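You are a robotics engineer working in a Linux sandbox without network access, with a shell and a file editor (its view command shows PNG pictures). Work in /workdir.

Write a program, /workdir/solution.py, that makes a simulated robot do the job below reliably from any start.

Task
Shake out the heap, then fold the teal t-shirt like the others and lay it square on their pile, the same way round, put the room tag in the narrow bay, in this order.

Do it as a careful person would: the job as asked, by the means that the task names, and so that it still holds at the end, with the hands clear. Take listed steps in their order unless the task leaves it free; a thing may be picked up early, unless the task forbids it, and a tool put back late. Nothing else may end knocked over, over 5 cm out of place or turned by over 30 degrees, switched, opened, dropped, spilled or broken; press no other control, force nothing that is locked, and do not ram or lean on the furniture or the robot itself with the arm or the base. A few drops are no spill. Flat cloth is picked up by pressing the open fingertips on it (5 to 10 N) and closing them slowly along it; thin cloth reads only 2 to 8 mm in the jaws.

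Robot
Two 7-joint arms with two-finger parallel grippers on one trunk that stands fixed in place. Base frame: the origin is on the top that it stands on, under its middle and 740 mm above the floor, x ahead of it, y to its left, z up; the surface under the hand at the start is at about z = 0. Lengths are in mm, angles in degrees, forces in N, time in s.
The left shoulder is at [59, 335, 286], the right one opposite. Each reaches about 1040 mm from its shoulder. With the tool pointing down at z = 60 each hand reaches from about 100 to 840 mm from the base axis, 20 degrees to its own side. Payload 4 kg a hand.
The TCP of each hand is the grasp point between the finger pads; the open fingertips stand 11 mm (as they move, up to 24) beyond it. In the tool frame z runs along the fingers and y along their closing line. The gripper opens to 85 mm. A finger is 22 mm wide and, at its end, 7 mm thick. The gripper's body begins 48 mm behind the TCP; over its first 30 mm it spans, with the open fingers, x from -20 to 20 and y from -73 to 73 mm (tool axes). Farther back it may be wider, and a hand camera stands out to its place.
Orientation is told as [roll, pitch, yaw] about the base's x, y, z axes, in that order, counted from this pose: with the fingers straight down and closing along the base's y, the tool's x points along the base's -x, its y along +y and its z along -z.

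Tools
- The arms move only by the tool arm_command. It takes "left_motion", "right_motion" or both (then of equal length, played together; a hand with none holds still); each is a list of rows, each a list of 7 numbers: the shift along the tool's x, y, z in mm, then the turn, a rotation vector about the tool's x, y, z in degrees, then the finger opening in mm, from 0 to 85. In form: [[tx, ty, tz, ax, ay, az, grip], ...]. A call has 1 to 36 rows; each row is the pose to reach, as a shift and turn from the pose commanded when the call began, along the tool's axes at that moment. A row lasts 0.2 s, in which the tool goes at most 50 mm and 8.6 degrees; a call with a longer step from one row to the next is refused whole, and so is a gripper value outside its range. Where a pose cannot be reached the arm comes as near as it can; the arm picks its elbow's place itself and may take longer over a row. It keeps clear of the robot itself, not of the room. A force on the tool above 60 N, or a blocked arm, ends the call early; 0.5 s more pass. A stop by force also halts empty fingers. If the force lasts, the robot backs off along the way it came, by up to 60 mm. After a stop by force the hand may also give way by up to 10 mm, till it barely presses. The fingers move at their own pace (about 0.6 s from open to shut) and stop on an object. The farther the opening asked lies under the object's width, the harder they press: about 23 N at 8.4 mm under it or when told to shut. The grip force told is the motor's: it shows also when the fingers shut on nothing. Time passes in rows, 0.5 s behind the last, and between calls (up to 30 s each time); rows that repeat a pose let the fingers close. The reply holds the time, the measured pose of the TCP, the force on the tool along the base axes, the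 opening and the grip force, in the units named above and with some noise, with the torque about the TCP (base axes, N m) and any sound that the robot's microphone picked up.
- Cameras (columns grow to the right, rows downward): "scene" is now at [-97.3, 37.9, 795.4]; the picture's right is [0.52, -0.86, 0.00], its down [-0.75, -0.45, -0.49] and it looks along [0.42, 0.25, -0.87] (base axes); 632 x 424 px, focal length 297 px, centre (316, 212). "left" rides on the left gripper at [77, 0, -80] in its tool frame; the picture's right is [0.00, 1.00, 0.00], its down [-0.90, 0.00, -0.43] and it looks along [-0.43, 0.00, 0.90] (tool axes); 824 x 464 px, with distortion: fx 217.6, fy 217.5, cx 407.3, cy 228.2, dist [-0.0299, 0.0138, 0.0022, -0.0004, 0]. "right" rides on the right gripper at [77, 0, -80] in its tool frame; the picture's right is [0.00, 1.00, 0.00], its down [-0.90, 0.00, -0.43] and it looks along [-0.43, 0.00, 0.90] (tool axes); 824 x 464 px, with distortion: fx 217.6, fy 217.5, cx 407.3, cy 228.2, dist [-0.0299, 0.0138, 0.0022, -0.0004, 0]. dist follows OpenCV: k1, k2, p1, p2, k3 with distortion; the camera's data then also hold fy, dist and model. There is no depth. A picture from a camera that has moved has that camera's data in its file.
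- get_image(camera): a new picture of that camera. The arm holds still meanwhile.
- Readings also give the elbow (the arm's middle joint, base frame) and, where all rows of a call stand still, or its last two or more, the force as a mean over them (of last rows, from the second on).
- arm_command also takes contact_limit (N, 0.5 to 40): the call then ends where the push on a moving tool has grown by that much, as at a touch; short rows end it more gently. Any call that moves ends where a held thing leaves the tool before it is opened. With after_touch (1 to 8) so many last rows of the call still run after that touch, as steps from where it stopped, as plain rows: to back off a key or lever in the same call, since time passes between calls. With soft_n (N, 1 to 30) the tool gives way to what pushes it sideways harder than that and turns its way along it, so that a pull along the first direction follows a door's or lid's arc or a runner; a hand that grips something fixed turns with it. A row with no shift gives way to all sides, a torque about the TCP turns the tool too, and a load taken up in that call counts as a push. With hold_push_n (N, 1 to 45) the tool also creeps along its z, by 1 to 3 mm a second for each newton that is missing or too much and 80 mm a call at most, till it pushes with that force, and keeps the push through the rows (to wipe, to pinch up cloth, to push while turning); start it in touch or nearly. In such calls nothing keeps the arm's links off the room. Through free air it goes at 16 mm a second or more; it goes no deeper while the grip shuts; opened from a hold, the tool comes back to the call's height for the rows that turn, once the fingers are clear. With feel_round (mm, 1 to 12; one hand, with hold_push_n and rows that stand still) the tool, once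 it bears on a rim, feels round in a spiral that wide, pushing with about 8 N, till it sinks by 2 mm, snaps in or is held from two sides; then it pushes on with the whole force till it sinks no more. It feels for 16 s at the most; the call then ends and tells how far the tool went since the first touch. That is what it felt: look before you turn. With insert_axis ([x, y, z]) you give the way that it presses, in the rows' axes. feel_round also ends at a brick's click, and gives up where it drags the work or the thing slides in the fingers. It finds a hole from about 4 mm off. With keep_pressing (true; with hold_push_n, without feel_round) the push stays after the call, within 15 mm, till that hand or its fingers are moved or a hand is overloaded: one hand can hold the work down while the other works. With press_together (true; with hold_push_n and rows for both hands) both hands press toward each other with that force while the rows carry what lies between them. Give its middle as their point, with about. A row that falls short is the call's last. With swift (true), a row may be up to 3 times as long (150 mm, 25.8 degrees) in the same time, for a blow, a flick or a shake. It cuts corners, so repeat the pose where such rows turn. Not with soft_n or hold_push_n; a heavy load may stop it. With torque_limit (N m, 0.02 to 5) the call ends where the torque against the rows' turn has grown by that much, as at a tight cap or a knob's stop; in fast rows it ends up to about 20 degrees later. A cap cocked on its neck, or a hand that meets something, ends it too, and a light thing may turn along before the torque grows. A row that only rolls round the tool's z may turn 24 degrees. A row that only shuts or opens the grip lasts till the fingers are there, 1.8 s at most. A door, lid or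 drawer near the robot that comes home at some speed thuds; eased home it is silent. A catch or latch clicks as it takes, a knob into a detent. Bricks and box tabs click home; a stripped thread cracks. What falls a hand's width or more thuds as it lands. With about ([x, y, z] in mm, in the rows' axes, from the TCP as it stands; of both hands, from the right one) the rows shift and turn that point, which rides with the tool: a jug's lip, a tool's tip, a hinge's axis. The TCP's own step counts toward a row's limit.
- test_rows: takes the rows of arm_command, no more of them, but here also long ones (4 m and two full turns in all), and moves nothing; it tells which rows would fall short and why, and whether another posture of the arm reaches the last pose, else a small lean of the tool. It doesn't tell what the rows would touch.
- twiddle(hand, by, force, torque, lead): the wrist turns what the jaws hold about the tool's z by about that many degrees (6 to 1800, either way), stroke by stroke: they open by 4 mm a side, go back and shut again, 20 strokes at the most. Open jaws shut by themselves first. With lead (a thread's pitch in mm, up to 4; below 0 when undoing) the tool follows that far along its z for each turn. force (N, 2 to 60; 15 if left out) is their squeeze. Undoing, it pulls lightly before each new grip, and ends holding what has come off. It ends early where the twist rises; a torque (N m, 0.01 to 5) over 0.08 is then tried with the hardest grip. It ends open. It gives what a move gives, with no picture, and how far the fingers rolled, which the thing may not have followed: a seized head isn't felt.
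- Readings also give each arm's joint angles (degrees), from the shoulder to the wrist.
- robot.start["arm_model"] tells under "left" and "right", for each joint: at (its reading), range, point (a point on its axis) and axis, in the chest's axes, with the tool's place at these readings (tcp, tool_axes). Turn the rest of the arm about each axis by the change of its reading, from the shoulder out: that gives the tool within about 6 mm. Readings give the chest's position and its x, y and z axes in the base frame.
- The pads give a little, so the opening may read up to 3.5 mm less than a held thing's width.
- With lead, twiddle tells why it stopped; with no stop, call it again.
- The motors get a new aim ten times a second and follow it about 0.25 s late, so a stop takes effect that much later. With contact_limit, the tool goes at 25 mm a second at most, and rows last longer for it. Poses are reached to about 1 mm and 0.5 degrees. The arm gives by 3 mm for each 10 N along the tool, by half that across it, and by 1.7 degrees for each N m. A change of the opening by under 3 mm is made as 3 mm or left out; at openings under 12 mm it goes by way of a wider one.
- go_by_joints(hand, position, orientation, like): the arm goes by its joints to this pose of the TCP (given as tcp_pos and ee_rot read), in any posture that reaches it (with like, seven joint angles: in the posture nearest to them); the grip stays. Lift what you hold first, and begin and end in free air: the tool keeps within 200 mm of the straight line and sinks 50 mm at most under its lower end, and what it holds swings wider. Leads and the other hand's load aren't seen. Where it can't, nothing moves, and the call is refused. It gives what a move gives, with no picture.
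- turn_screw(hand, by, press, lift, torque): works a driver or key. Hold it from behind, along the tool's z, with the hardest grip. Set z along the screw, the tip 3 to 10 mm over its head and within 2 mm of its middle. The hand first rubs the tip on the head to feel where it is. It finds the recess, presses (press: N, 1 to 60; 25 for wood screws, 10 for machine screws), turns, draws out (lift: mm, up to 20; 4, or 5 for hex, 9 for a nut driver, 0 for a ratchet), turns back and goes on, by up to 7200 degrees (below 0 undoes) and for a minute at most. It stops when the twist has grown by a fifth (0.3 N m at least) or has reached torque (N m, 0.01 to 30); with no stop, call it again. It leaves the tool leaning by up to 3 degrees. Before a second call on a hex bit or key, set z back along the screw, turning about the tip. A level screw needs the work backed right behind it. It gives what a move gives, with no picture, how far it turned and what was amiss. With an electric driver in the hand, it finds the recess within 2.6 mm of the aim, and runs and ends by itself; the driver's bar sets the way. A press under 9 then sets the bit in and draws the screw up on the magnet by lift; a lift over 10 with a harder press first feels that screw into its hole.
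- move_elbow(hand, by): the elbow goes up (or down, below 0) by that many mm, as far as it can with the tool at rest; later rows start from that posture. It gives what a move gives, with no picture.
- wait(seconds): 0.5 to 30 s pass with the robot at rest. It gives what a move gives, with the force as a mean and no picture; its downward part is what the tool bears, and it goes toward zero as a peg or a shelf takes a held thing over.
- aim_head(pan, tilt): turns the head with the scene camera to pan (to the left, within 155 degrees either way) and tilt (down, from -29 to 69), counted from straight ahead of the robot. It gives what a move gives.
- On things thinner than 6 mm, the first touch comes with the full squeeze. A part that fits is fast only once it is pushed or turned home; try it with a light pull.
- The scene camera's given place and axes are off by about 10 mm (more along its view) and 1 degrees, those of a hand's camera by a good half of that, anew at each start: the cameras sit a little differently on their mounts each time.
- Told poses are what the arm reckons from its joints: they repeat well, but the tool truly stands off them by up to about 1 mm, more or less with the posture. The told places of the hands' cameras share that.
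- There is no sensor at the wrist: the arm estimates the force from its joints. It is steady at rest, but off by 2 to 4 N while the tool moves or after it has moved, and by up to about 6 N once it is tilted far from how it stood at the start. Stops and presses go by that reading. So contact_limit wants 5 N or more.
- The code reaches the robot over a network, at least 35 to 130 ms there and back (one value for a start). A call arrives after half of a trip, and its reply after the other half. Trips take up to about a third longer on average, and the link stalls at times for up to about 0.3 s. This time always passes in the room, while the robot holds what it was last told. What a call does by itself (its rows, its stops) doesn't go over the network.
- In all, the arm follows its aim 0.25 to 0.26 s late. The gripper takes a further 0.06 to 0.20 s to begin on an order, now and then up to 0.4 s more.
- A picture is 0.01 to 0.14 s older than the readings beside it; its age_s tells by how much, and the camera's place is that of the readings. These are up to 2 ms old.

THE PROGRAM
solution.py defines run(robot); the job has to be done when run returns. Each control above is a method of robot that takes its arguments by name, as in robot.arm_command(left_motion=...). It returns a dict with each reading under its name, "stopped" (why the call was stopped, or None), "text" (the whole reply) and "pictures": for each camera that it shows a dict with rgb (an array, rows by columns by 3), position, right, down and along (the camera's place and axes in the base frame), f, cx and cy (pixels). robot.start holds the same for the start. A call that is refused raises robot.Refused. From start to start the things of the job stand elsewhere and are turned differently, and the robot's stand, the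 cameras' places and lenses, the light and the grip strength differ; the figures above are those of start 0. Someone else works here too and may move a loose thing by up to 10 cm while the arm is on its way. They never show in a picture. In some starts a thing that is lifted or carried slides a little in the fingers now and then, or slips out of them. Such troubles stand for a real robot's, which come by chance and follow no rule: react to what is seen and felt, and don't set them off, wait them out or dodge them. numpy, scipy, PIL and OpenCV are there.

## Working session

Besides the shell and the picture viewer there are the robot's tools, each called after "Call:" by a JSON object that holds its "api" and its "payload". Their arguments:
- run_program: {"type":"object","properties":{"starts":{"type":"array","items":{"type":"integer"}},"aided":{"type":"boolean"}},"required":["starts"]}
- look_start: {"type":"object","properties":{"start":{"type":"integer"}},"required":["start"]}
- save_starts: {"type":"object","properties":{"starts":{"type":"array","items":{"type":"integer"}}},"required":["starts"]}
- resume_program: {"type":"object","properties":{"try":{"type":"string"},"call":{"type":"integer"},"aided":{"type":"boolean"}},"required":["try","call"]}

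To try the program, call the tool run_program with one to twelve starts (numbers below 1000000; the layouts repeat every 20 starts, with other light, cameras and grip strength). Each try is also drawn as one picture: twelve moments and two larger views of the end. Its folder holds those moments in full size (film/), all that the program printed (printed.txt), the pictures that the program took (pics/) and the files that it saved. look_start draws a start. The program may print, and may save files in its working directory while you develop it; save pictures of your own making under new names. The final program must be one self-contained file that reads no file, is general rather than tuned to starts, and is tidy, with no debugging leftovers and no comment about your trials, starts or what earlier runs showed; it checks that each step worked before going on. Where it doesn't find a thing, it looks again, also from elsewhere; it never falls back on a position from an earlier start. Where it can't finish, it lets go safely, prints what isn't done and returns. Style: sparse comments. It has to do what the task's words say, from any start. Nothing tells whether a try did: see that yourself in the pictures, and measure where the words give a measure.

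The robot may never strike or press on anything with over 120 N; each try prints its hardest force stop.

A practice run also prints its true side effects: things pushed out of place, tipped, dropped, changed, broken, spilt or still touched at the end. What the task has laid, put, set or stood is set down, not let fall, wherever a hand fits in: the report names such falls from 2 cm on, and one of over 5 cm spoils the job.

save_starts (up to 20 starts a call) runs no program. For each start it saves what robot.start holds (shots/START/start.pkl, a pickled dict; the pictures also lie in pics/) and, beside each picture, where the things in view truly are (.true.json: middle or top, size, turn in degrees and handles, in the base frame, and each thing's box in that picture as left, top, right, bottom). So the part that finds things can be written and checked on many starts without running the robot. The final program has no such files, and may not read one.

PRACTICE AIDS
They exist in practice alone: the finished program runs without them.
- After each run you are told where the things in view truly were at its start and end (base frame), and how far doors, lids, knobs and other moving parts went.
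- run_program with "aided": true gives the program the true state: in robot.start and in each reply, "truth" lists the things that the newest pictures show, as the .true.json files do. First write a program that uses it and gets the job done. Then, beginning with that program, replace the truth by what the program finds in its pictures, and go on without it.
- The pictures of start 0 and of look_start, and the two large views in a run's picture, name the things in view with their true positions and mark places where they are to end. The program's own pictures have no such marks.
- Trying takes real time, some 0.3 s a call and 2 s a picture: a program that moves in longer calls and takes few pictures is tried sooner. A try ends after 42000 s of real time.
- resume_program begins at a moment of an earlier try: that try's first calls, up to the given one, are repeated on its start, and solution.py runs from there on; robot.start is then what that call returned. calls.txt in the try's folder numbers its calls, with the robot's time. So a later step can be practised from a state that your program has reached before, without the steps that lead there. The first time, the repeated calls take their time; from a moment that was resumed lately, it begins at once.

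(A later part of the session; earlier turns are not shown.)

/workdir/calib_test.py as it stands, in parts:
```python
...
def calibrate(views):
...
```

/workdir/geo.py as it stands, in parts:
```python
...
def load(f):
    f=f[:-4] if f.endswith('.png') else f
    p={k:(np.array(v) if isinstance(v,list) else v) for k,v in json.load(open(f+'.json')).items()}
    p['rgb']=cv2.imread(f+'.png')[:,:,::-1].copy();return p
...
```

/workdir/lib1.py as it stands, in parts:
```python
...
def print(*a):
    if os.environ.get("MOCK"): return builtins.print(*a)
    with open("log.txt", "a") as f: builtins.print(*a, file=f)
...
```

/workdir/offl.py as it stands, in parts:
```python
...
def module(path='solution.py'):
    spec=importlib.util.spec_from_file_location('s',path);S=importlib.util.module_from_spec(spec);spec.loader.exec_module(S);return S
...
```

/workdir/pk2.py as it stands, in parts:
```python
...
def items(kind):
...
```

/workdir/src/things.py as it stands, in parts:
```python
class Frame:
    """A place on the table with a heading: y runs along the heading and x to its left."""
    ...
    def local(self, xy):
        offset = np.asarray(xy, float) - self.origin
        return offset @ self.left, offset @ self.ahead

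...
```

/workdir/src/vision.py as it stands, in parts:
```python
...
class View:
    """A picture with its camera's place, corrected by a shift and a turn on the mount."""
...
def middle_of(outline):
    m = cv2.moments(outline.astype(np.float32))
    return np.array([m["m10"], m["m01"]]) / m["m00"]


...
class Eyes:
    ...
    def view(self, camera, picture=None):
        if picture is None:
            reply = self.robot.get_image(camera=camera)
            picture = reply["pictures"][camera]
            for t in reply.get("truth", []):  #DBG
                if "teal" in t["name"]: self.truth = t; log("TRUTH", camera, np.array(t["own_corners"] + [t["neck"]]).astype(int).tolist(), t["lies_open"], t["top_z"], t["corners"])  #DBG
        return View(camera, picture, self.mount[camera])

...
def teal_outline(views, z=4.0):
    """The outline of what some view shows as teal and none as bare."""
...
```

View /workdir/runs/019_start170/film.png

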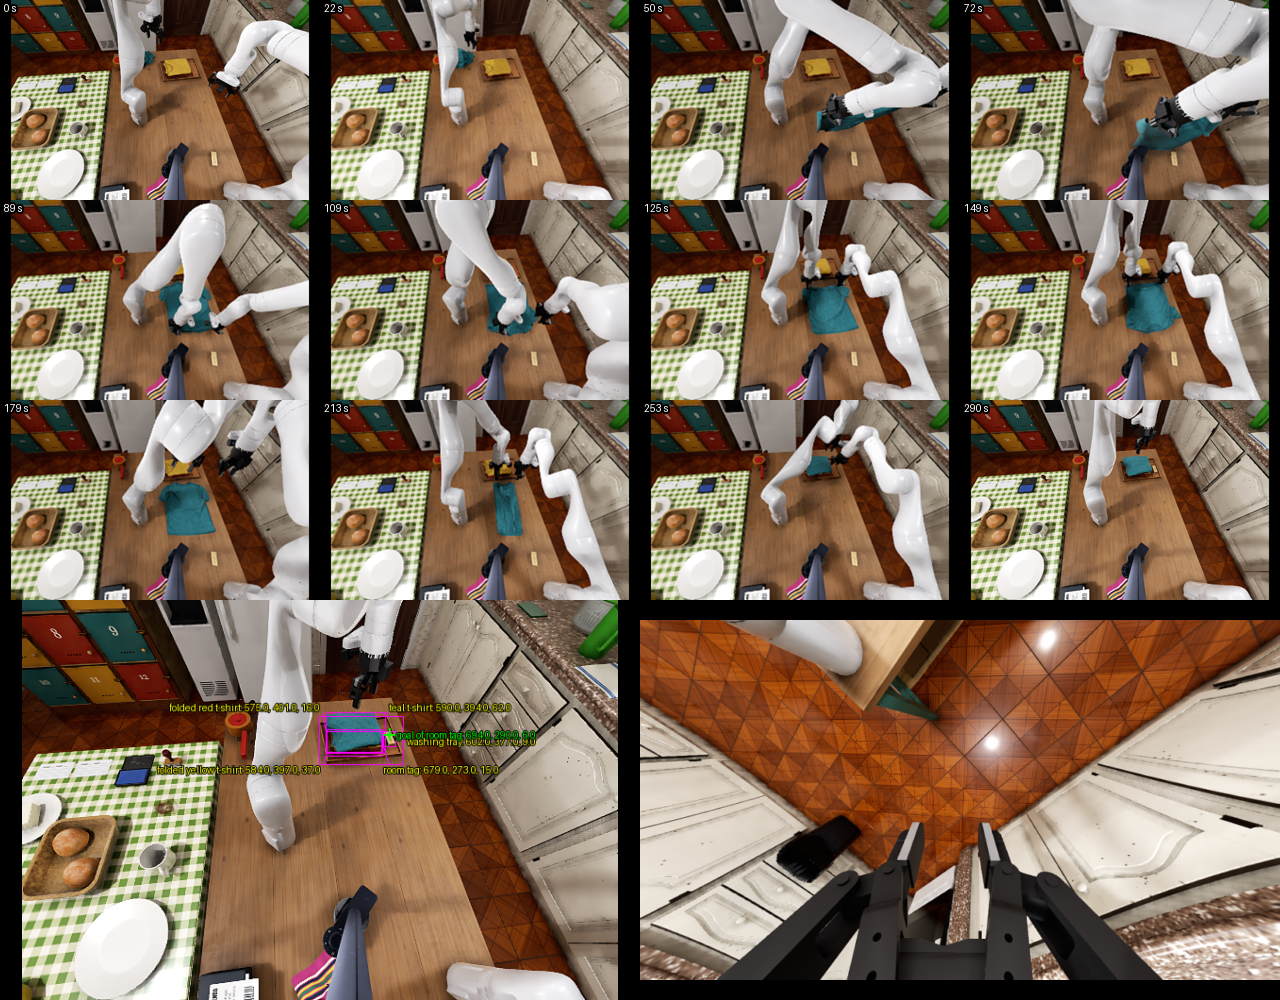

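```bash
cd /workdir && python -c "
import cv2,glob
for f in sorted(glob.glob('runs/019_*/film.png')): print(f,cv2.imread(f).shape)
"; cmp solution.py runs/019_start170/solution.py && echo same; ls runs/018_start169; ls start0/pics | head; ls shots | head -3; ls shots/0
```

```text
runs/019_start170/film.png (1000, 1280, 3)
runs/019_start171/film.png (1000, 1280, 3)
runs/019_start172/film.png (1000, 1280, 3)
runs/019_start173/film.png (1000, 1280, 3)
runs/019_start174/film.png (1000, 1280, 3)
runs/019_start175/film.png (1000, 1280, 3)
runs/019_start176/film.png (1000, 1280, 3)
runs/019_start177/film.png (1000, 1280, 3)
runs/019_start178/film.png (1000, 1280, 3)
runs/019_start179/film.png (1000, 1280, 3)
same
calls.txt
film.png
log.txt
printed.txt
s01_heap.jpg
s02_strip.jpg
s03_open.jpg
s04_open.jpg
s05_open.jpg
s06_open.jpg
s07_side.jpg
s08_side.jpg
s09_half.jpg
s10_final.jpg
solution.py
000_left.json
000_left.png
000_right.json
000_right.png
000_scene.json
000_scene.png
0
1
10
pics
start.pkl
```

```bash
cd /workdir && python - <<'E'
import numpy as np,cv2
T={170:((590,394),(512,453),(584,397,47),(679,273),(694,290,47)),171:((650,353),(549,404),(639,360,59),(756,255),(768,278,58)),
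172:((670,315),(618,396),(667,320,36),(732,177),(753,193,35)),173:((596,257),(545,342),(590,263,38),(664,125),(682,142,38)),
174:((588,241),(507,312),(572,258,52),(674,142),(690,161,51)),175:((610,378),(533,461),(596,385,52),(698,267),(714,287,51)),
176:((680,319),(589,387),(666,329,54),(773,217),(788,236,54)),177:((608,390),(525,443),(600,395,49),(697,271),(713,292,49)),
178:((649,360),(569,428),(637,369,53),(742,252),(757,273,52)),179:((574,386),(489,448),(569,391,48),(670,274),(685,293,48))}
def loc(p,f):
    a=np.radians(f[2]);d=np.subtract(p,f[:2]);return round(d@[np.cos(a),np.sin(a)]),round(d@[-np.sin(a),np.cos(a)])
ims=[]
for n,(m,c,p,t,b) in T.items():
    print(n,'middle (across, to collar)',loc(m,p),'neck',loc(c,p),'tag (along, across)',loc(t,b))
    im=cv2.imread(f'runs/019_start{n}/film.png')[400:600,960:1280]
    f=im.astype(int);k=((f[...,0]+f[...,1])/2-f[...,2]>35)&(abs(f[...,0]-f[...,1])<30);k[:,:130]=0
    nn,lab,st,ce=cv2.connectedComponentsWithStats(k.astype(np.uint8));x,y=ce[1+st[1:,4].argmax()].astype(int)
    z=cv2.resize(im[y-22:y+22,x-30:x+30],None,fx=5,fy=5,interpolation=cv2.INTER_CUBIC);cv2.putText(z,str(n),(4,16),0,0.6,(255,255,255),2);ims.append(z)
cv2.imwrite('view/a.png',np.vstack([np.hstack(ims[:5]),np.hstack(ims[5:])]))
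E
```

```text
170 middle (across, to collar) (2, -6) neck (-8, 91) tag (along, across) (-23, -1)
171 middle (across, to collar) (0, -13) neck (-9, 100) tag (along, across) (-26, -2)
172 middle (across, to collar) (-1, -6) neck (5, 90) tag (along, across) (-26, -1)
173 middle (across, to collar) (1, -8) neck (13, 90) tag (along, across) (-25, -2)
174 middle (across, to collar) (-4, -23) neck (3, 84) tag (along, across) (-25, 0)
175 middle (across, to collar) (3, -15) neck (21, 96) tag (along, across) (-26, 0)
176 middle (across, to collar) (0, -17) neck (2, 96) tag (along, across) (-24, 1)
177 middle (across, to collar) (1, -9) neck (-13, 88) tag (along, across) (-26, -2)
178 middle (across, to collar) (0, -15) neck (6, 90) tag (along, across) (-26, -1)
179 middle (across, to collar) (0, -7) neck (-11, 98) tag (along, across) (-24, -2)
```

View /workdir/view/a.png

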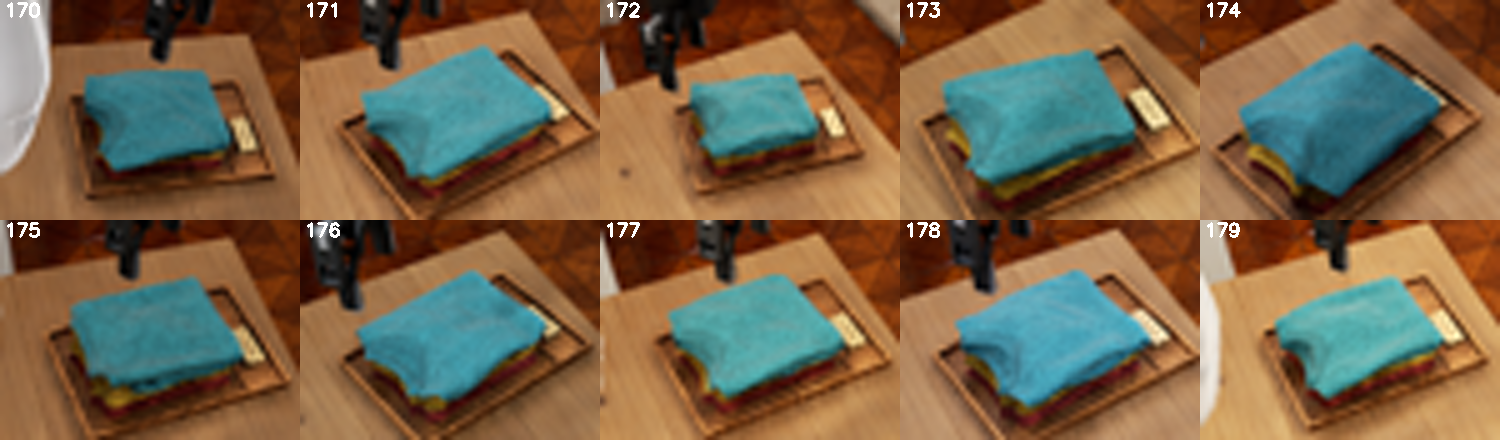

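Call:
{"api": "run_program", "payload": {"starts": [180,181,182,183,184,185,186,187,188,189], "aided": false}}

```text
start 180: the program ran to its end; ended at 228 s after 107 calls; force stops 0; side effects: none; picture: runs/020_start180/film.png
truly, at the start (base frame, mm): teal t-shirt middle [423.0, 682.0, 32.0], its own corners (two of the hem, then the upper outer ends) [[364.0, 628.0, 1.0], [415.0, 680.0, 1.0], [524.0, 636.0, 1.0], [332.0, 707.0, 1.0]], the middle of its top edge [502.0, 717.0, 5.0], 20% lying open; room tag middle [129.0, -157.0, 9.0], turned 73.0 degrees; narrow bay top [671.0, 315.0, 6.0], turned 40.0 degrees; folded yellow t-shirt middle [574.0, 433.0, 37.0], turned 41.0 degrees; folded red t-shirt middle [570.0, 440.0, 16.0], turned 40.0 degrees; washing tray middle [589.0, 411.0, 9.0], turned 40.0 degrees
truly, at the end (base frame, mm): teal t-shirt middle [586.0, 423.0, 61.0], its own corners (two of the hem, then the upper outer ends) [[499.0, 481.0, 57.0], [548.0, 505.0, 62.0], [592.0, 463.0, 59.0], [550.0, 314.0, 29.0]], the middle of its top edge [507.0, 498.0, 59.0], 28% lying open; room tag middle [651.0, 299.0, 15.0], turned 40.0 degrees; narrow bay top [672.0, 315.0, 6.0], turned 41.0 degrees; folded yellow t-shirt middle [574.0, 433.0, 37.0], turned 41.0 degrees; folded red t-shirt middle [571.0, 440.0, 16.0], turned 40.0 degrees; washing tray middle [589.0, 411.0, 9.0], turned 41.0 degrees

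start 181: the program ran to its end; ended at 822 s after 363 calls; force stops 0; side effects: none; picture: runs/020_start181/film.png
truly, at the start (base frame, mm): teal t-shirt middle [498.0, 695.0, 32.0], its own corners (two of the hem, then the upper outer ends) [[448.0, 633.0, 1.0], [491.0, 693.0, 1.0], [604.0, 665.0, 1.0], [404.0, 706.0, 1.0]], the middle of its top edge [571.0, 742.0, 5.0], 21% lying open; room tag middle [144.0, -195.0, 9.0], turned 26.0 degrees; narrow bay top [697.0, 266.0, 6.0], turned 44.0 degrees; folded yellow t-shirt middle [592.0, 378.0, 37.0], turned 45.0 degrees; folded red t-shirt middle [587.0, 383.0, 16.0], turned 43.0 degrees; red tape gun middle [303.0, 791.0, 29.0], turned 45.0 degrees; washing tray middle [609.0, 357.0, 9.0], turned 44.0 degrees
truly, at the end (base frame, mm): teal t-shirt middle [609.0, 373.0, 62.0], its own corners (two of the hem, then the upper outer ends) [[540.0, 402.0, 61.0], [572.0, 431.0, 56.0], [651.0, 427.0, 57.0], [591.0, 391.0, 53.0]], the middle of its top edge [529.0, 451.0, 49.0], 28% lying open; room tag middle [683.0, 248.0, 15.0], turned 44.0 degrees; narrow bay top [697.0, 267.0, 6.0], turned 44.0 degrees; folded yellow t-shirt middle [593.0, 378.0, 37.0], turned 45.0 degrees; folded red t-shirt middle [587.0, 383.0, 16.0], turned 43.0 degrees; washing tray middle [609.0, 358.0, 9.0], turned 44.0 degrees

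start 182: the program crashed; ended at 203 s after 96 calls; force stops 0; side effects: none; picture: runs/020_start182/film.png
truly, at the start (base frame, mm): teal t-shirt middle [476.0, 677.0, 32.0], its own corners (two of the hem, then the upper outer ends) [[437.0, 607.0, 1.0], [469.0, 673.0, 1.0], [586.0, 665.0, 1.0], [381.0, 672.0, 1.0]], the middle of its top edge [540.0, 735.0, 5.0], 20% lying open; room tag middle [150.0, -216.0, 9.0], turned 20.0 degrees; narrow bay top [700.0, 290.0, 6.0], turned 52.0 degrees; folded yellow t-shirt middle [581.0, 386.0, 37.0], turned 52.0 degrees; folded red t-shirt middle [569.0, 387.0, 16.0], turned 51.0 degrees; red tape gun middle [303.0, 791.0, 29.0], turned 45.0 degrees; washing tray middle [601.0, 368.0, 9.0], turned 52.0 degrees
truly, at the end (base frame, mm): teal t-shirt middle [593.0, 382.0, 62.0], its own corners (two of the hem, then the upper outer ends) [[511.0, 408.0, 59.0], [545.0, 453.0, 66.0], [618.0, 428.0, 57.0], [581.0, 299.0, 57.0]], the middle of its top edge [513.0, 448.0, 52.0], 28% lying open; room tag middle [150.0, -216.0, 9.0], turned 20.0 degrees
Traceback (most recent call last):
  File "solution.py", line 1348, in run
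    job.see_through(job.do_shirt, 6, "folding the shirt and laying it on the pile")
    ~~~~~~~~~~~~~~~^^^^^^^^^^^^^^^^^^^^^^^^^^^^^^^^^^^^^^^^^^^^^^^^^^^^^^^^^^^^^^^^
  File "solution.py", line 1335, in see_through
    step()
    ~~~~^^
  File "solution.py", line 1239, in do_shirt
    shirt, outline = self.spread()
                     ~~~~~~~~~~~^^
  File "solution.py", line 1099, in spread
    self.open_further(outline, shirt, matched, neck)
    ~~~~~~~~~~~~~~~~~^^^^^^^^^^^^^^^^^^^^^^^^^^^^^^^
  File "solution.py", line 1068, in open_further
    side = holds_near(on_table, shirt.at(way * np.array([160, 215]), np.array([-395, -140])))
  File "solution.py", line 772, in holds_near
    ends = [distance(outline, place).argmin() for place in places]
            ~~~~~~~~~~~~~~~~~~~~~~~~~~~~~~~^^
ValueError: attempt to get argmin of an empty sequence

start 183: the program ran to its end; ended at 244 s after 119 calls; force stops 0; side effects: none; picture: runs/020_start183/film.png
truly, at the start (base frame, mm): teal t-shirt middle [510.0, 636.0, 32.0], its own corners (two of the hem, then the upper outer ends) [[448.0, 587.0, 1.0], [503.0, 635.0, 1.0], [607.0, 582.0, 1.0], [422.0, 668.0, 1.0]], the middle of its top edge [592.0, 665.0, 5.0], 21% lying open; room tag middle [167.0, -228.0, 9.0], turned 25.0 degrees; narrow bay top [720.0, 234.0, 6.0], turned 41.0 degrees; folded yellow t-shirt middle [621.0, 351.0, 37.0], turned 42.0 degrees; folded red t-shirt middle [617.0, 357.0, 16.0], turned 41.0 degrees; red tape gun middle [338.0, 756.0, 29.0], turned 45.0 degrees; washing tray middle [636.0, 329.0, 9.0], turned 41.0 degrees
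truly, at the end (base frame, mm): teal t-shirt middle [631.0, 348.0, 61.0], its own corners (two of the hem, then the upper outer ends) [[555.0, 412.0, 55.0], [600.0, 439.0, 57.0], [689.0, 354.0, 68.0], [601.0, 355.0, 61.0]], the middle of its top edge [567.0, 427.0, 55.0], 27% lying open; room tag middle [702.0, 216.0, 15.0], turned 41.0 degrees; narrow bay top [720.0, 234.0, 6.0], turned 41.0 degrees; folded yellow t-shirt middle [621.0, 351.0, 37.0], turned 42.0 degrees; folded red t-shirt middle [617.0, 357.0, 16.0], turned 41.0 degrees; washing tray middle [636.0, 329.0, 9.0], turned 41.0 degrees

start 184: the program ran to its end; ended at 707 s after 306 calls; force stops 0; side effects: none; picture: runs/020_start184/film.png
truly, at the start (base frame, mm): teal t-shirt middle [545.0, 629.0, 32.0], its own corners (two of the hem, then the upper outer ends) [[492.0, 570.0, 1.0], [538.0, 627.0, 1.0], [649.0, 593.0, 1.0], [452.0, 645.0, 1.0]], the middle of its top edge [621.0, 672.0, 5.0], 21% lying open; room tag middle [224.0, -286.0, 9.0], turned 52.0 degrees; narrow bay top [766.0, 209.0, 6.0], turned 44.0 degrees; folded yellow t-shirt middle [661.0, 321.0, 37.0], turned 45.0 degrees; folded red t-shirt middle [656.0, 326.0, 16.0], turned 43.0 degrees; red tape gun middle [373.0, 720.0, 29.0], turned 45.0 degrees; washing tray middle [678.0, 300.0, 9.0], turned 44.0 degrees
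truly, at the end (base frame, mm): teal t-shirt middle [668.0, 314.0, 62.0], its own corners (two of the hem, then the upper outer ends) [[583.0, 357.0, 73.0], [633.0, 392.0, 69.0], [666.0, 316.0, 52.0], [643.0, 322.0, 63.0]], the middle of its top edge [601.0, 392.0, 58.0], 26% lying open; room tag middle [750.0, 193.0, 15.0], turned 44.0 degrees; narrow bay top [766.0, 209.0, 6.0], turned 44.0 degrees; folded yellow t-shirt middle [661.0, 321.0, 37.0], turned 45.0 degrees; folded red t-shirt middle [656.0, 326.0, 16.0], turned 43.0 degrees; washing tray middle [678.0, 300.0, 9.0], turned 44.0 degrees

start 185: the program ran to its end; ended at 229 s after 107 calls; force stops 0; side effects: none; picture: runs/020_start185/film.png
truly, at the start (base frame, mm): teal t-shirt middle [465.0, 664.0, 32.0], its own corners (two of the hem, then the upper outer ends) [[415.0, 603.0, 1.0], [458.0, 661.0, 1.0], [572.0, 634.0, 1.0], [371.0, 675.0, 1.0]], the middle of its top edge [538.0, 711.0, 5.0], 21% lying open; room tag middle [131.0, -194.0, 9.0], turned 46.0 degrees; narrow bay top [703.0, 272.0, 6.0], turned 42.0 degrees; folded yellow t-shirt middle [603.0, 387.0, 37.0], turned 42.0 degrees; folded red t-shirt middle [599.0, 393.0, 16.0], turned 41.0 degrees; washing tray middle [619.0, 366.0, 9.0], turned 42.0 degrees; red tape gun middle [303.0, 791.0, 29.0], turned 45.0 degrees
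truly, at the end (base frame, mm): teal t-shirt middle [612.0, 381.0, 62.0], its own corners (two of the hem, then the upper outer ends) [[554.0, 423.0, 64.0], [570.0, 452.0, 67.0], [618.0, 421.0, 57.0], [587.0, 399.0, 58.0]], the middle of its top edge [537.0, 449.0, 50.0], 26% lying open; room tag middle [688.0, 258.0, 15.0], turned 44.0 degrees; narrow bay top [706.0, 275.0, 6.0], turned 43.0 degrees; folded yellow t-shirt middle [604.0, 389.0, 37.0], turned 43.0 degrees; folded red t-shirt middle [599.0, 395.0, 16.0], turned 42.0 degrees; washing tray middle [620.0, 368.0, 9.0], turned 43.0 degrees

start 186: the program ran to its end; ended at 284 s after 145 calls; force stops 0; side effects: none; picture: runs/020_start186/film.png
truly, at the start (base frame, mm): teal t-shirt middle [536.0, 598.0, 32.0], its own corners (two of the hem, then the upper outer ends) [[500.0, 527.0, 1.0], [529.0, 594.0, 1.0], [646.0, 590.0, 1.0], [442.0, 589.0, 1.0]], the middle of its top edge [598.0, 659.0, 5.0], 21% lying open; room tag middle [228.0, -285.0, 9.0], turned 51.0 degrees; narrow bay top [757.0, 221.0, 6.0], turned 40.0 degrees; folded yellow t-shirt middle [660.0, 339.0, 37.0], turned 41.0 degrees; folded red t-shirt middle [656.0, 346.0, 16.0], turned 40.0 degrees; red tape gun middle [373.0, 720.0, 29.0], turned 45.0 degrees; washing tray middle [675.0, 317.0, 9.0], turned 40.0 degrees
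truly, at the end (base frame, mm): teal t-shirt middle [665.0, 334.0, 61.0], its own corners (two of the hem, then the upper outer ends) [[589.0, 377.0, 58.0], [637.0, 428.0, 58.0], [679.0, 381.0, 56.0], [645.0, 331.0, 54.0]], the middle of its top edge [594.0, 407.0, 51.0], 26% lying open; room tag middle [737.0, 204.0, 15.0], turned 40.0 degrees; narrow bay top [757.0, 221.0, 6.0], turned 40.0 degrees; folded yellow t-shirt middle [660.0, 339.0, 37.0], turned 41.0 degrees; folded red t-shirt middle [656.0, 346.0, 16.0], turned 40.0 degrees; washing tray middle [675.0, 317.0, 9.0], turned 40.0 degrees

start 187: the program ran to its end; ended at 236 s after 109 calls; force stops 0; side effects: none; picture: runs/020_start187/film.png
truly, at the start (base frame, mm): teal t-shirt middle [532.0, 611.0, 32.0], its own corners (two of the hem, then the upper outer ends) [[479.0, 552.0, 1.0], [525.0, 608.0, 1.0], [637.0, 575.0, 1.0], [439.0, 627.0, 1.0]], the middle of its top edge [608.0, 653.0, 5.0], 21% lying open; room tag middle [221.0, -273.0, 9.0], turned 40.0 degrees; narrow bay top [749.0, 190.0, 6.0], turned 37.0 degrees; red tape gun middle [373.0, 720.0, 29.0], turned 45.0 degrees; folded yellow t-shirt middle [660.0, 315.0, 37.0], turned 37.0 degrees; folded red t-shirt middle [659.0, 324.0, 16.0], turned 36.0 degrees; washing tray middle [674.0, 292.0, 9.0], turned 37.0 degrees
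truly, at the end (base frame, mm): teal t-shirt middle [668.0, 309.0, 62.0], its own corners (two of the hem, then the upper outer ends) [[588.0, 359.0, 62.0], [635.0, 417.0, 58.0], [743.0, 321.0, 59.0], [647.0, 309.0, 53.0]], the middle of its top edge [610.0, 395.0, 59.0], 26% lying open; room tag middle [731.0, 177.0, 15.0], turned 36.0 degrees; narrow bay top [749.0, 190.0, 6.0], turned 37.0 degrees; folded yellow t-shirt middle [660.0, 315.0, 37.0], turned 37.0 degrees; folded red t-shirt middle [659.0, 324.0, 16.0], turned 36.0 degrees; washing tray middle [674.0, 292.0, 9.0], turned 37.0 degrees

start 188: the program ran to its end; ended at 221 s after 108 calls; force stops 0; side effects: none; picture: runs/020_start188/film.png
truly, at the start (base frame, mm): teal t-shirt middle [559.0, 626.0, 32.0], its own corners (two of the hem, then the upper outer ends) [[509.0, 564.0, 1.0], [552.0, 623.0, 1.0], [665.0, 596.0, 1.0], [465.0, 637.0, 1.0]], the middle of its top edge [632.0, 673.0, 5.0], 21% lying open; room tag middle [202.0, -259.0, 9.0], turned 34.0 degrees; narrow bay top [778.0, 225.0, 6.0], turned 53.0 degrees; red tape gun middle [373.0, 720.0, 29.0], turned 45.0 degrees; folded yellow t-shirt middle [657.0, 318.0, 37.0], turned 54.0 degrees
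truly, at the end (base frame, mm): teal t-shirt middle [671.0, 309.0, 62.0], its own corners (two of the hem, then the upper outer ends) [[578.0, 342.0, 55.0], [649.0, 401.0, 61.0], [688.0, 351.0, 57.0], [660.0, 247.0, 61.0]], the middle of its top edge [586.0, 368.0, 51.0], 26% lying open; room tag middle [764.0, 204.0, 15.0], turned 53.0 degrees; narrow bay top [778.0, 225.0, 6.0], turned 53.0 degrees; folded yellow t-shirt middle [657.0, 318.0, 37.0], turned 54.0 degrees; folded red t-shirt middle [645.0, 318.0, 16.0], turned 53.0 degrees; washing tray middle [677.0, 301.0, 9.0], turned 53.0 degrees

start 189: the program ran to its end; ended at 644 s after 273 calls; force stops 0; side effects: none; picture: runs/020_start189/film.png
truly, at the start (base frame, mm): teal t-shirt middle [462.0, 691.0, 32.0], its own corners (two of the hem, then the upper outer ends) [[406.0, 634.0, 1.0], [454.0, 689.0, 1.0], [565.0, 652.0, 1.0], [369.0, 711.0, 1.0]], the middle of its top edge [539.0, 731.0, 5.0], 20% lying open; room tag middle [128.0, -192.0, 9.0], turned 37.0 degrees; narrow bay top [722.0, 295.0, 6.0], turned 51.0 degrees; red tape gun middle [303.0, 791.0, 29.0], turned 45.0 degrees; folded yellow t-shirt middle [605.0, 394.0, 37.0], turned 51.0 degrees; folded red t-shirt middle [594.0, 395.0, 16.0], turned 50.0 degrees; washing tray middle [624.0, 375.0, 9.0], turned 51.0 degrees
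truly, at the end (base frame, mm): teal t-shirt middle [620.0, 386.0, 61.0], its own corners (two of the hem, then the upper outer ends) [[552.0, 439.0, 62.0], [512.0, 399.0, 57.0], [635.0, 444.0, 65.0], [617.0, 441.0, 57.0]], the middle of its top edge [526.0, 442.0, 50.0], 27% lying open; room tag middle [709.0, 277.0, 15.0], turned 51.0 degrees; narrow bay top [722.0, 295.0, 6.0], turned 51.0 degrees; folded yellow t-shirt middle [605.0, 394.0, 37.0], turned 51.0 degrees; folded red t-shirt middle [594.0, 395.0, 16.0], turned 50.0 degrees; washing tray middle [624.0, 375.0, 9.0], turned 51.0 degrees
```

```bash
cd /workdir && python ev.py 020 180:574,433,41 181:593,378,45 182:581,386,52 183:621,351,42 184:661,321,45 185:604,389,43 186:660,339,41 187:660,315,37 188:657,318,54 189:605,394,51 2>&1 | grep -v -E '^(CALIB|FIT)'; cat runs/020_start*/printed.txt | head -5; tail -32 runs/020_start182/calls.txt; ls runs/020_start182/pics | grep png | tr '\n' ' '
```

```text
180 114_left.png size 223 x 202 edges [ 8  4 -8  2] turn 2.6 sticks out 5
181 393_left.png size 229 x 199 edges [-4 14 -6  6] turn -0.5 sticks out 7
182 116_left.png size 223 x 217 edges [15 13 -8  2] turn 4.0 sticks out 8
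183 127_left.png size 221 x 207 edges [ 1 17 -7 -2] turn -1.6 sticks out 9
184 no view
185 113_left.png size 220 x 196 edges [ 2  5 -6 -4] turn 0.4 sticks out 5
186 129_left.png size 222 x 190 edges [ 0  2 -6 -2] turn -1.0 sticks out 3
187 115_left.png size 223 x 188 edges [-4  3 -3 -3] turn -0.3 sticks out 1
188 113_left.png size 219 x 201 edges [  8   5 -16   6] turn 1.4 sticks out 9
189 299_left.png size 217 x 201 edges [  4   8 -17   6] turn 1.1 sticks out 9
Traceback (most recent call last):
65 140.0 s arm_command
66 140.1 s get_image
67 140.2 s get_image
68 142.9 s arm_command
69 144.7 s move_elbow
70 145.9 s arm_command
71 148.1 s arm_command
72 152.5 s arm_command
73 154.4 s arm_command
74 157.5 s arm_command
75 157.6 s get_image
76 157.7 s get_image
77 162.0 s arm_command
78 165.4 s arm_command
79 165.5 s get_image
80 169.2 s arm_command
81 171.0 s move_elbow
82 172.9 s arm_command
83 175.2 s arm_command
84 180.8 s arm_command
85 180.8 s get_image
86 185.0 s arm_command
87 187.5 s arm_command
88 188.8 s arm_command
89 193.2 s arm_command
90 195.1 s arm_command
91 195.2 s get_image
92 197.5 s arm_command
93 198.3 s arm_command
94 202.5 s arm_command
95 202.6 s get_image
96 202.7 s get_image
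000_left.png 000_right.png 000_scene.png 002_left.png 003_right.png 006_left.png 007_right.png 009_left.png 010_right.png 014_left.png 025_right.png 037_left.png 038_right.png 049_left.png 050_right.png 065_left.png 066_right.png 076_left.png 077_right.png 085_left.png 086_right.png 096_left.png 097_right.png 101_left.png 109_left.png 116_left.png 120_left.png 121_right.png 
```

View /workdir/view/a.png

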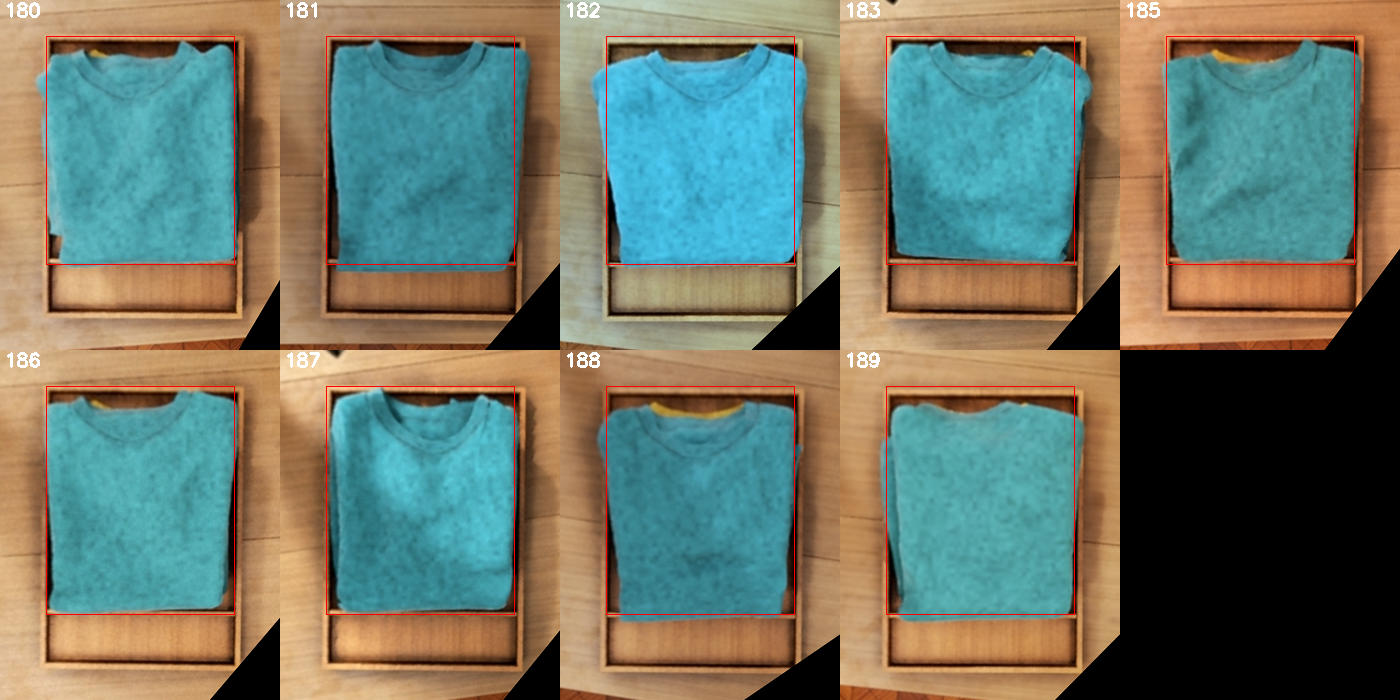

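View /workdir/runs/020_start182/film.png

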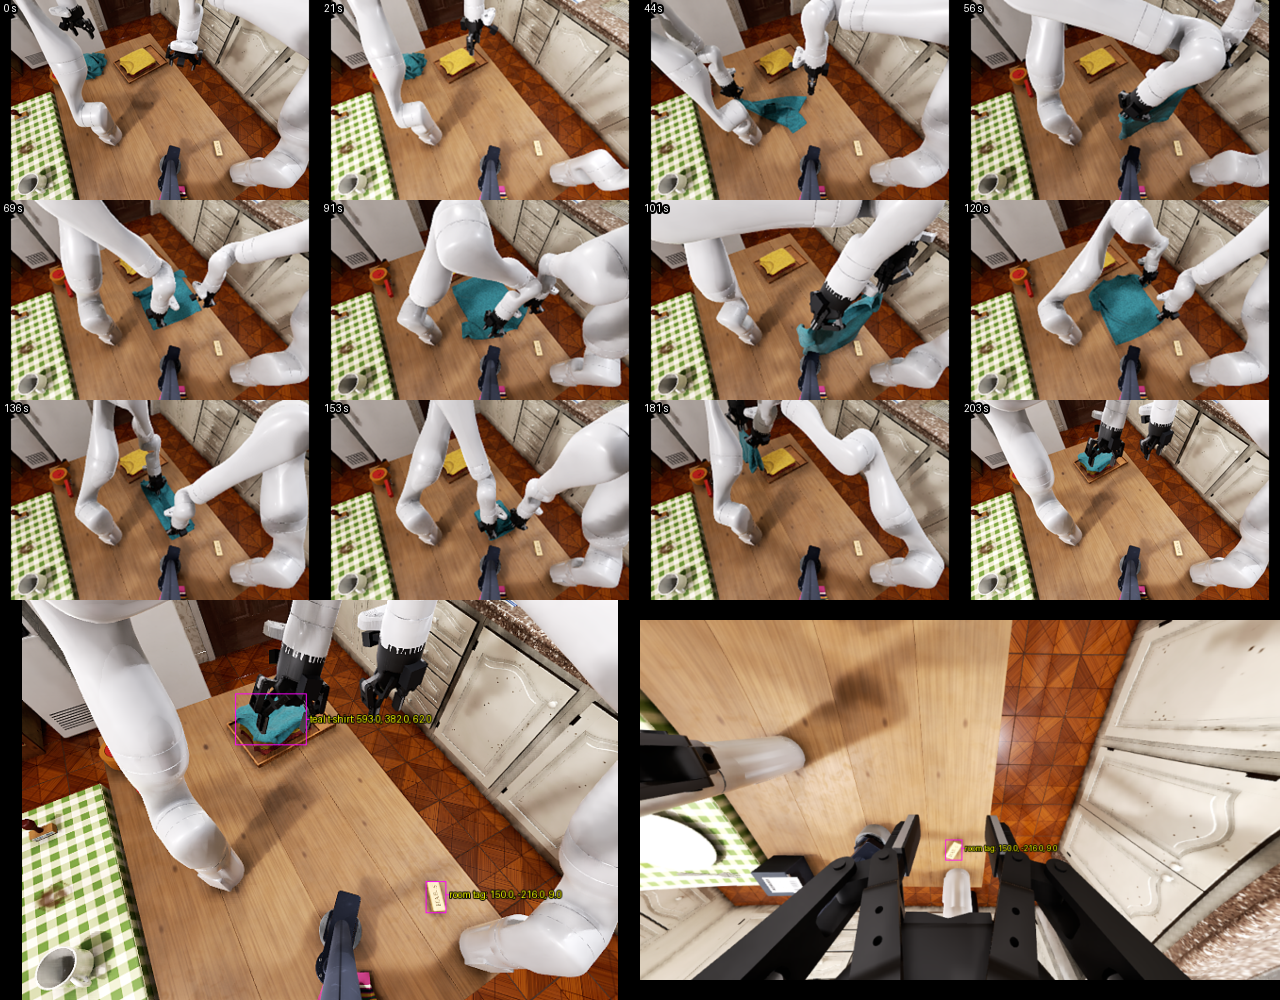

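```bash
cd /workdir && cat > q1.py <<'E'
import sys,glob,os,numpy as np,cv2,offl,geo,pickle
from multiprocessing import Pool
S=offl.module()
num=lambda f:int(os.path.basename(f).split('_')[0]);cam=lambda f:f[:-4].split('_')[-1]
def files(n): return sorted(glob.glob(f'runs/020_start{n}/pics/*.png'),key=lambda f:(num(f),f))
def cal(n):
    fs=files(n);e=S.Eyes(None);vs=e.calibrate([e.view(cam(f),geo.load(f)) for f in fs[:9]])
    head,hands=[v for v in vs if v.camera=='scene'],[v for v in vs if v.camera!='scene']
    t=next(filter(None,map(S.find_table,head+hands)));p=next(filter(None,map(S.find_pile,hands+head)))
    return e.mount,(t.origin,t.angle),(p.origin,p.angle,p.length,p.width)
if __name__=='__main__':
    N=range(180,190);pickle.dump(dict(zip(N,Pool(4).map(cal,N))),open('/tmp/cal.pkl','wb'))
E
python q1.py >/dev/null; python - <<'E'
from q1 import *
C=pickle.load(open('/tmp/cal.pkl','rb'))
for n in C: print(n,np.round(C[n][2][2:]),' '.join(os.path.basename(f)[:5] for f in files(n)[9:]))
fs=files(182)[-2:]+[f for f in files(184) if cam(f)=='left'][-6:]
ims=[]
for f in fs:
    im=cv2.resize(cv2.imread(f),(618,348));cv2.putText(im,f[14:],(4,16),0,0.6,(0,255,255),2);ims.append(im)
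cv2.imwrite('view/b.png',np.vstack([np.hstack(ims[i:i+2]) for i in range(0,8,2)]))
vs=[S.View(cam(f),geo.load(f),C[182][0][cam(f)]) for f in files(182)[-2:]]
o=S.teal_outline(vs);t=S.Frame(*C[182][1]);x,y=t.local(o);print('182 outline',S.middle_of(o).round(),x.min(),x.max(),y.min(),y.max())
E
```

```text
180 [215. 185.] 014_l 025_r 038_l 039_r 050_l 051_r 063_l 064_r 074_l 075_r 085_l 086_r 095_l 096_r 099_l 107_l 114_l 117_l 118_s 121_l 133_l
181 [219. 182.] 015_l 025_r 035_l 036_r 051_l 052_r 064_l 065_r 077_l 078_r 082_l 092_l 093_r 104_l 105_r 117_l 118_r 128_l 129_r 132_l 140_l 141_r 149_l 150_r 159_l 160_r 164_l 171_l 177_l 182_l 183_r 186_l 194_r 204_l 205_r 213_l 214_r 217_l 225_r 235_l 236_r 239_l 247_l 248_r 251_l 260_r 271_l 272_r 281_l 282_r 293_l 294_r 298_l 305_r 314_l 315_r 321_l 322_r 331_l 332_r 341_l 342_r 351_l 352_r 360_l 361_r 368_l 369_r 376_l 377_r 381_l 387_l 393_l 396_l 397_s 400_l 410_l
182 [215. 182.] 014_l 025_r 037_l 038_r 049_l 050_r 065_l 066_r 076_l 077_r 085_l 086_r 096_l 097_r 101_l 109_l 116_l 120_l 121_r
183 [219. 181.] 014_l 025_r 036_l 037_r 050_l 051_r 063_l 064_r 076_l 077_r 085_l 086_r 095_l 096_r 105_l 106_r 111_l 120_l 127_l 130_l 131_s 134_l 145_l
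184 [216. 183.] 014_l 025_r 035_l 036_r 048_l 049_r 061_l 062_r 073_l 074_r 077_l 089_r 100_l 101_r 111_l 112_r 124_l 125_r 138_l 139_r 142_l 151_r 161_l 162_r 165_l 174_r 184_l 185_r 188_l 197_r 207_l 208_r 218_l 219_r 230_l 231_r 242_l 243_r 254_l 255_r 265_l 266_r 275_l 276_r 284_l 285_r 292_l 293_r 301_l 302_r 305_l 311_l 318_l 321_l 322_s 325_l 334_l 335_s 338_l 348_l
185 [218. 180.] 015_l 026_r 037_l 038_r 049_l 050_r 062_l 063_r 073_l 074_r 082_l 083_r 093_l 094_r 098_l 106_l 113_l 117_l 118_s 121_l 132_l
186 [214. 180.] 014_l 024_r 035_l 036_r 052_l 053_r 065_l 066_r 078_l 079_r 087_l 088_r 097_l 098_r 108_l 109_r 113_l 122_l 129_l 132_l 133_s 136_l 146_l 147_s 150_l 159_l 160_s 163_l 174_l
187 [213. 185.] 014_l 025_r 036_l 037_r 049_l 050_r 062_l 063_r 072_l 073_r 082_l 083_r 093_l 094_r 099_l 107_l 115_l 118_l 119_s 122_l 133_l
188 [219. 182.] 014_l 025_r 035_l 036_r 047_l 048_r 061_l 062_r 070_l 071_r 080_l 081_r 091_l 092_r 097_l 106_l 113_l 116_l 117_s 120_l 131_l
189 [218. 181.] 015_l 025_r 036_l 037_r 048_l 049_r 063_l 064_r 076_l 077_r 090_l 091_r 102_l 103_r 114_l 115_r 126_l 127_r 139_l 140_r 152_l 153_r 165_l 166_r 169_l 178_r 188_l 189_r 198_l 199_r 211_l 212_r 222_l 223_r 233_l 234_r 242_l 243_r 254_l 255_r 264_l 265_r 272_l 273_r 281_l 282_r 285_l 293_l 299_l 302_l 303_s 306_l 316_l
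182 outline [  77. -491.] -65.73692078645591 8.450726625962425 -371.052625836281 -229.1136331479278
```

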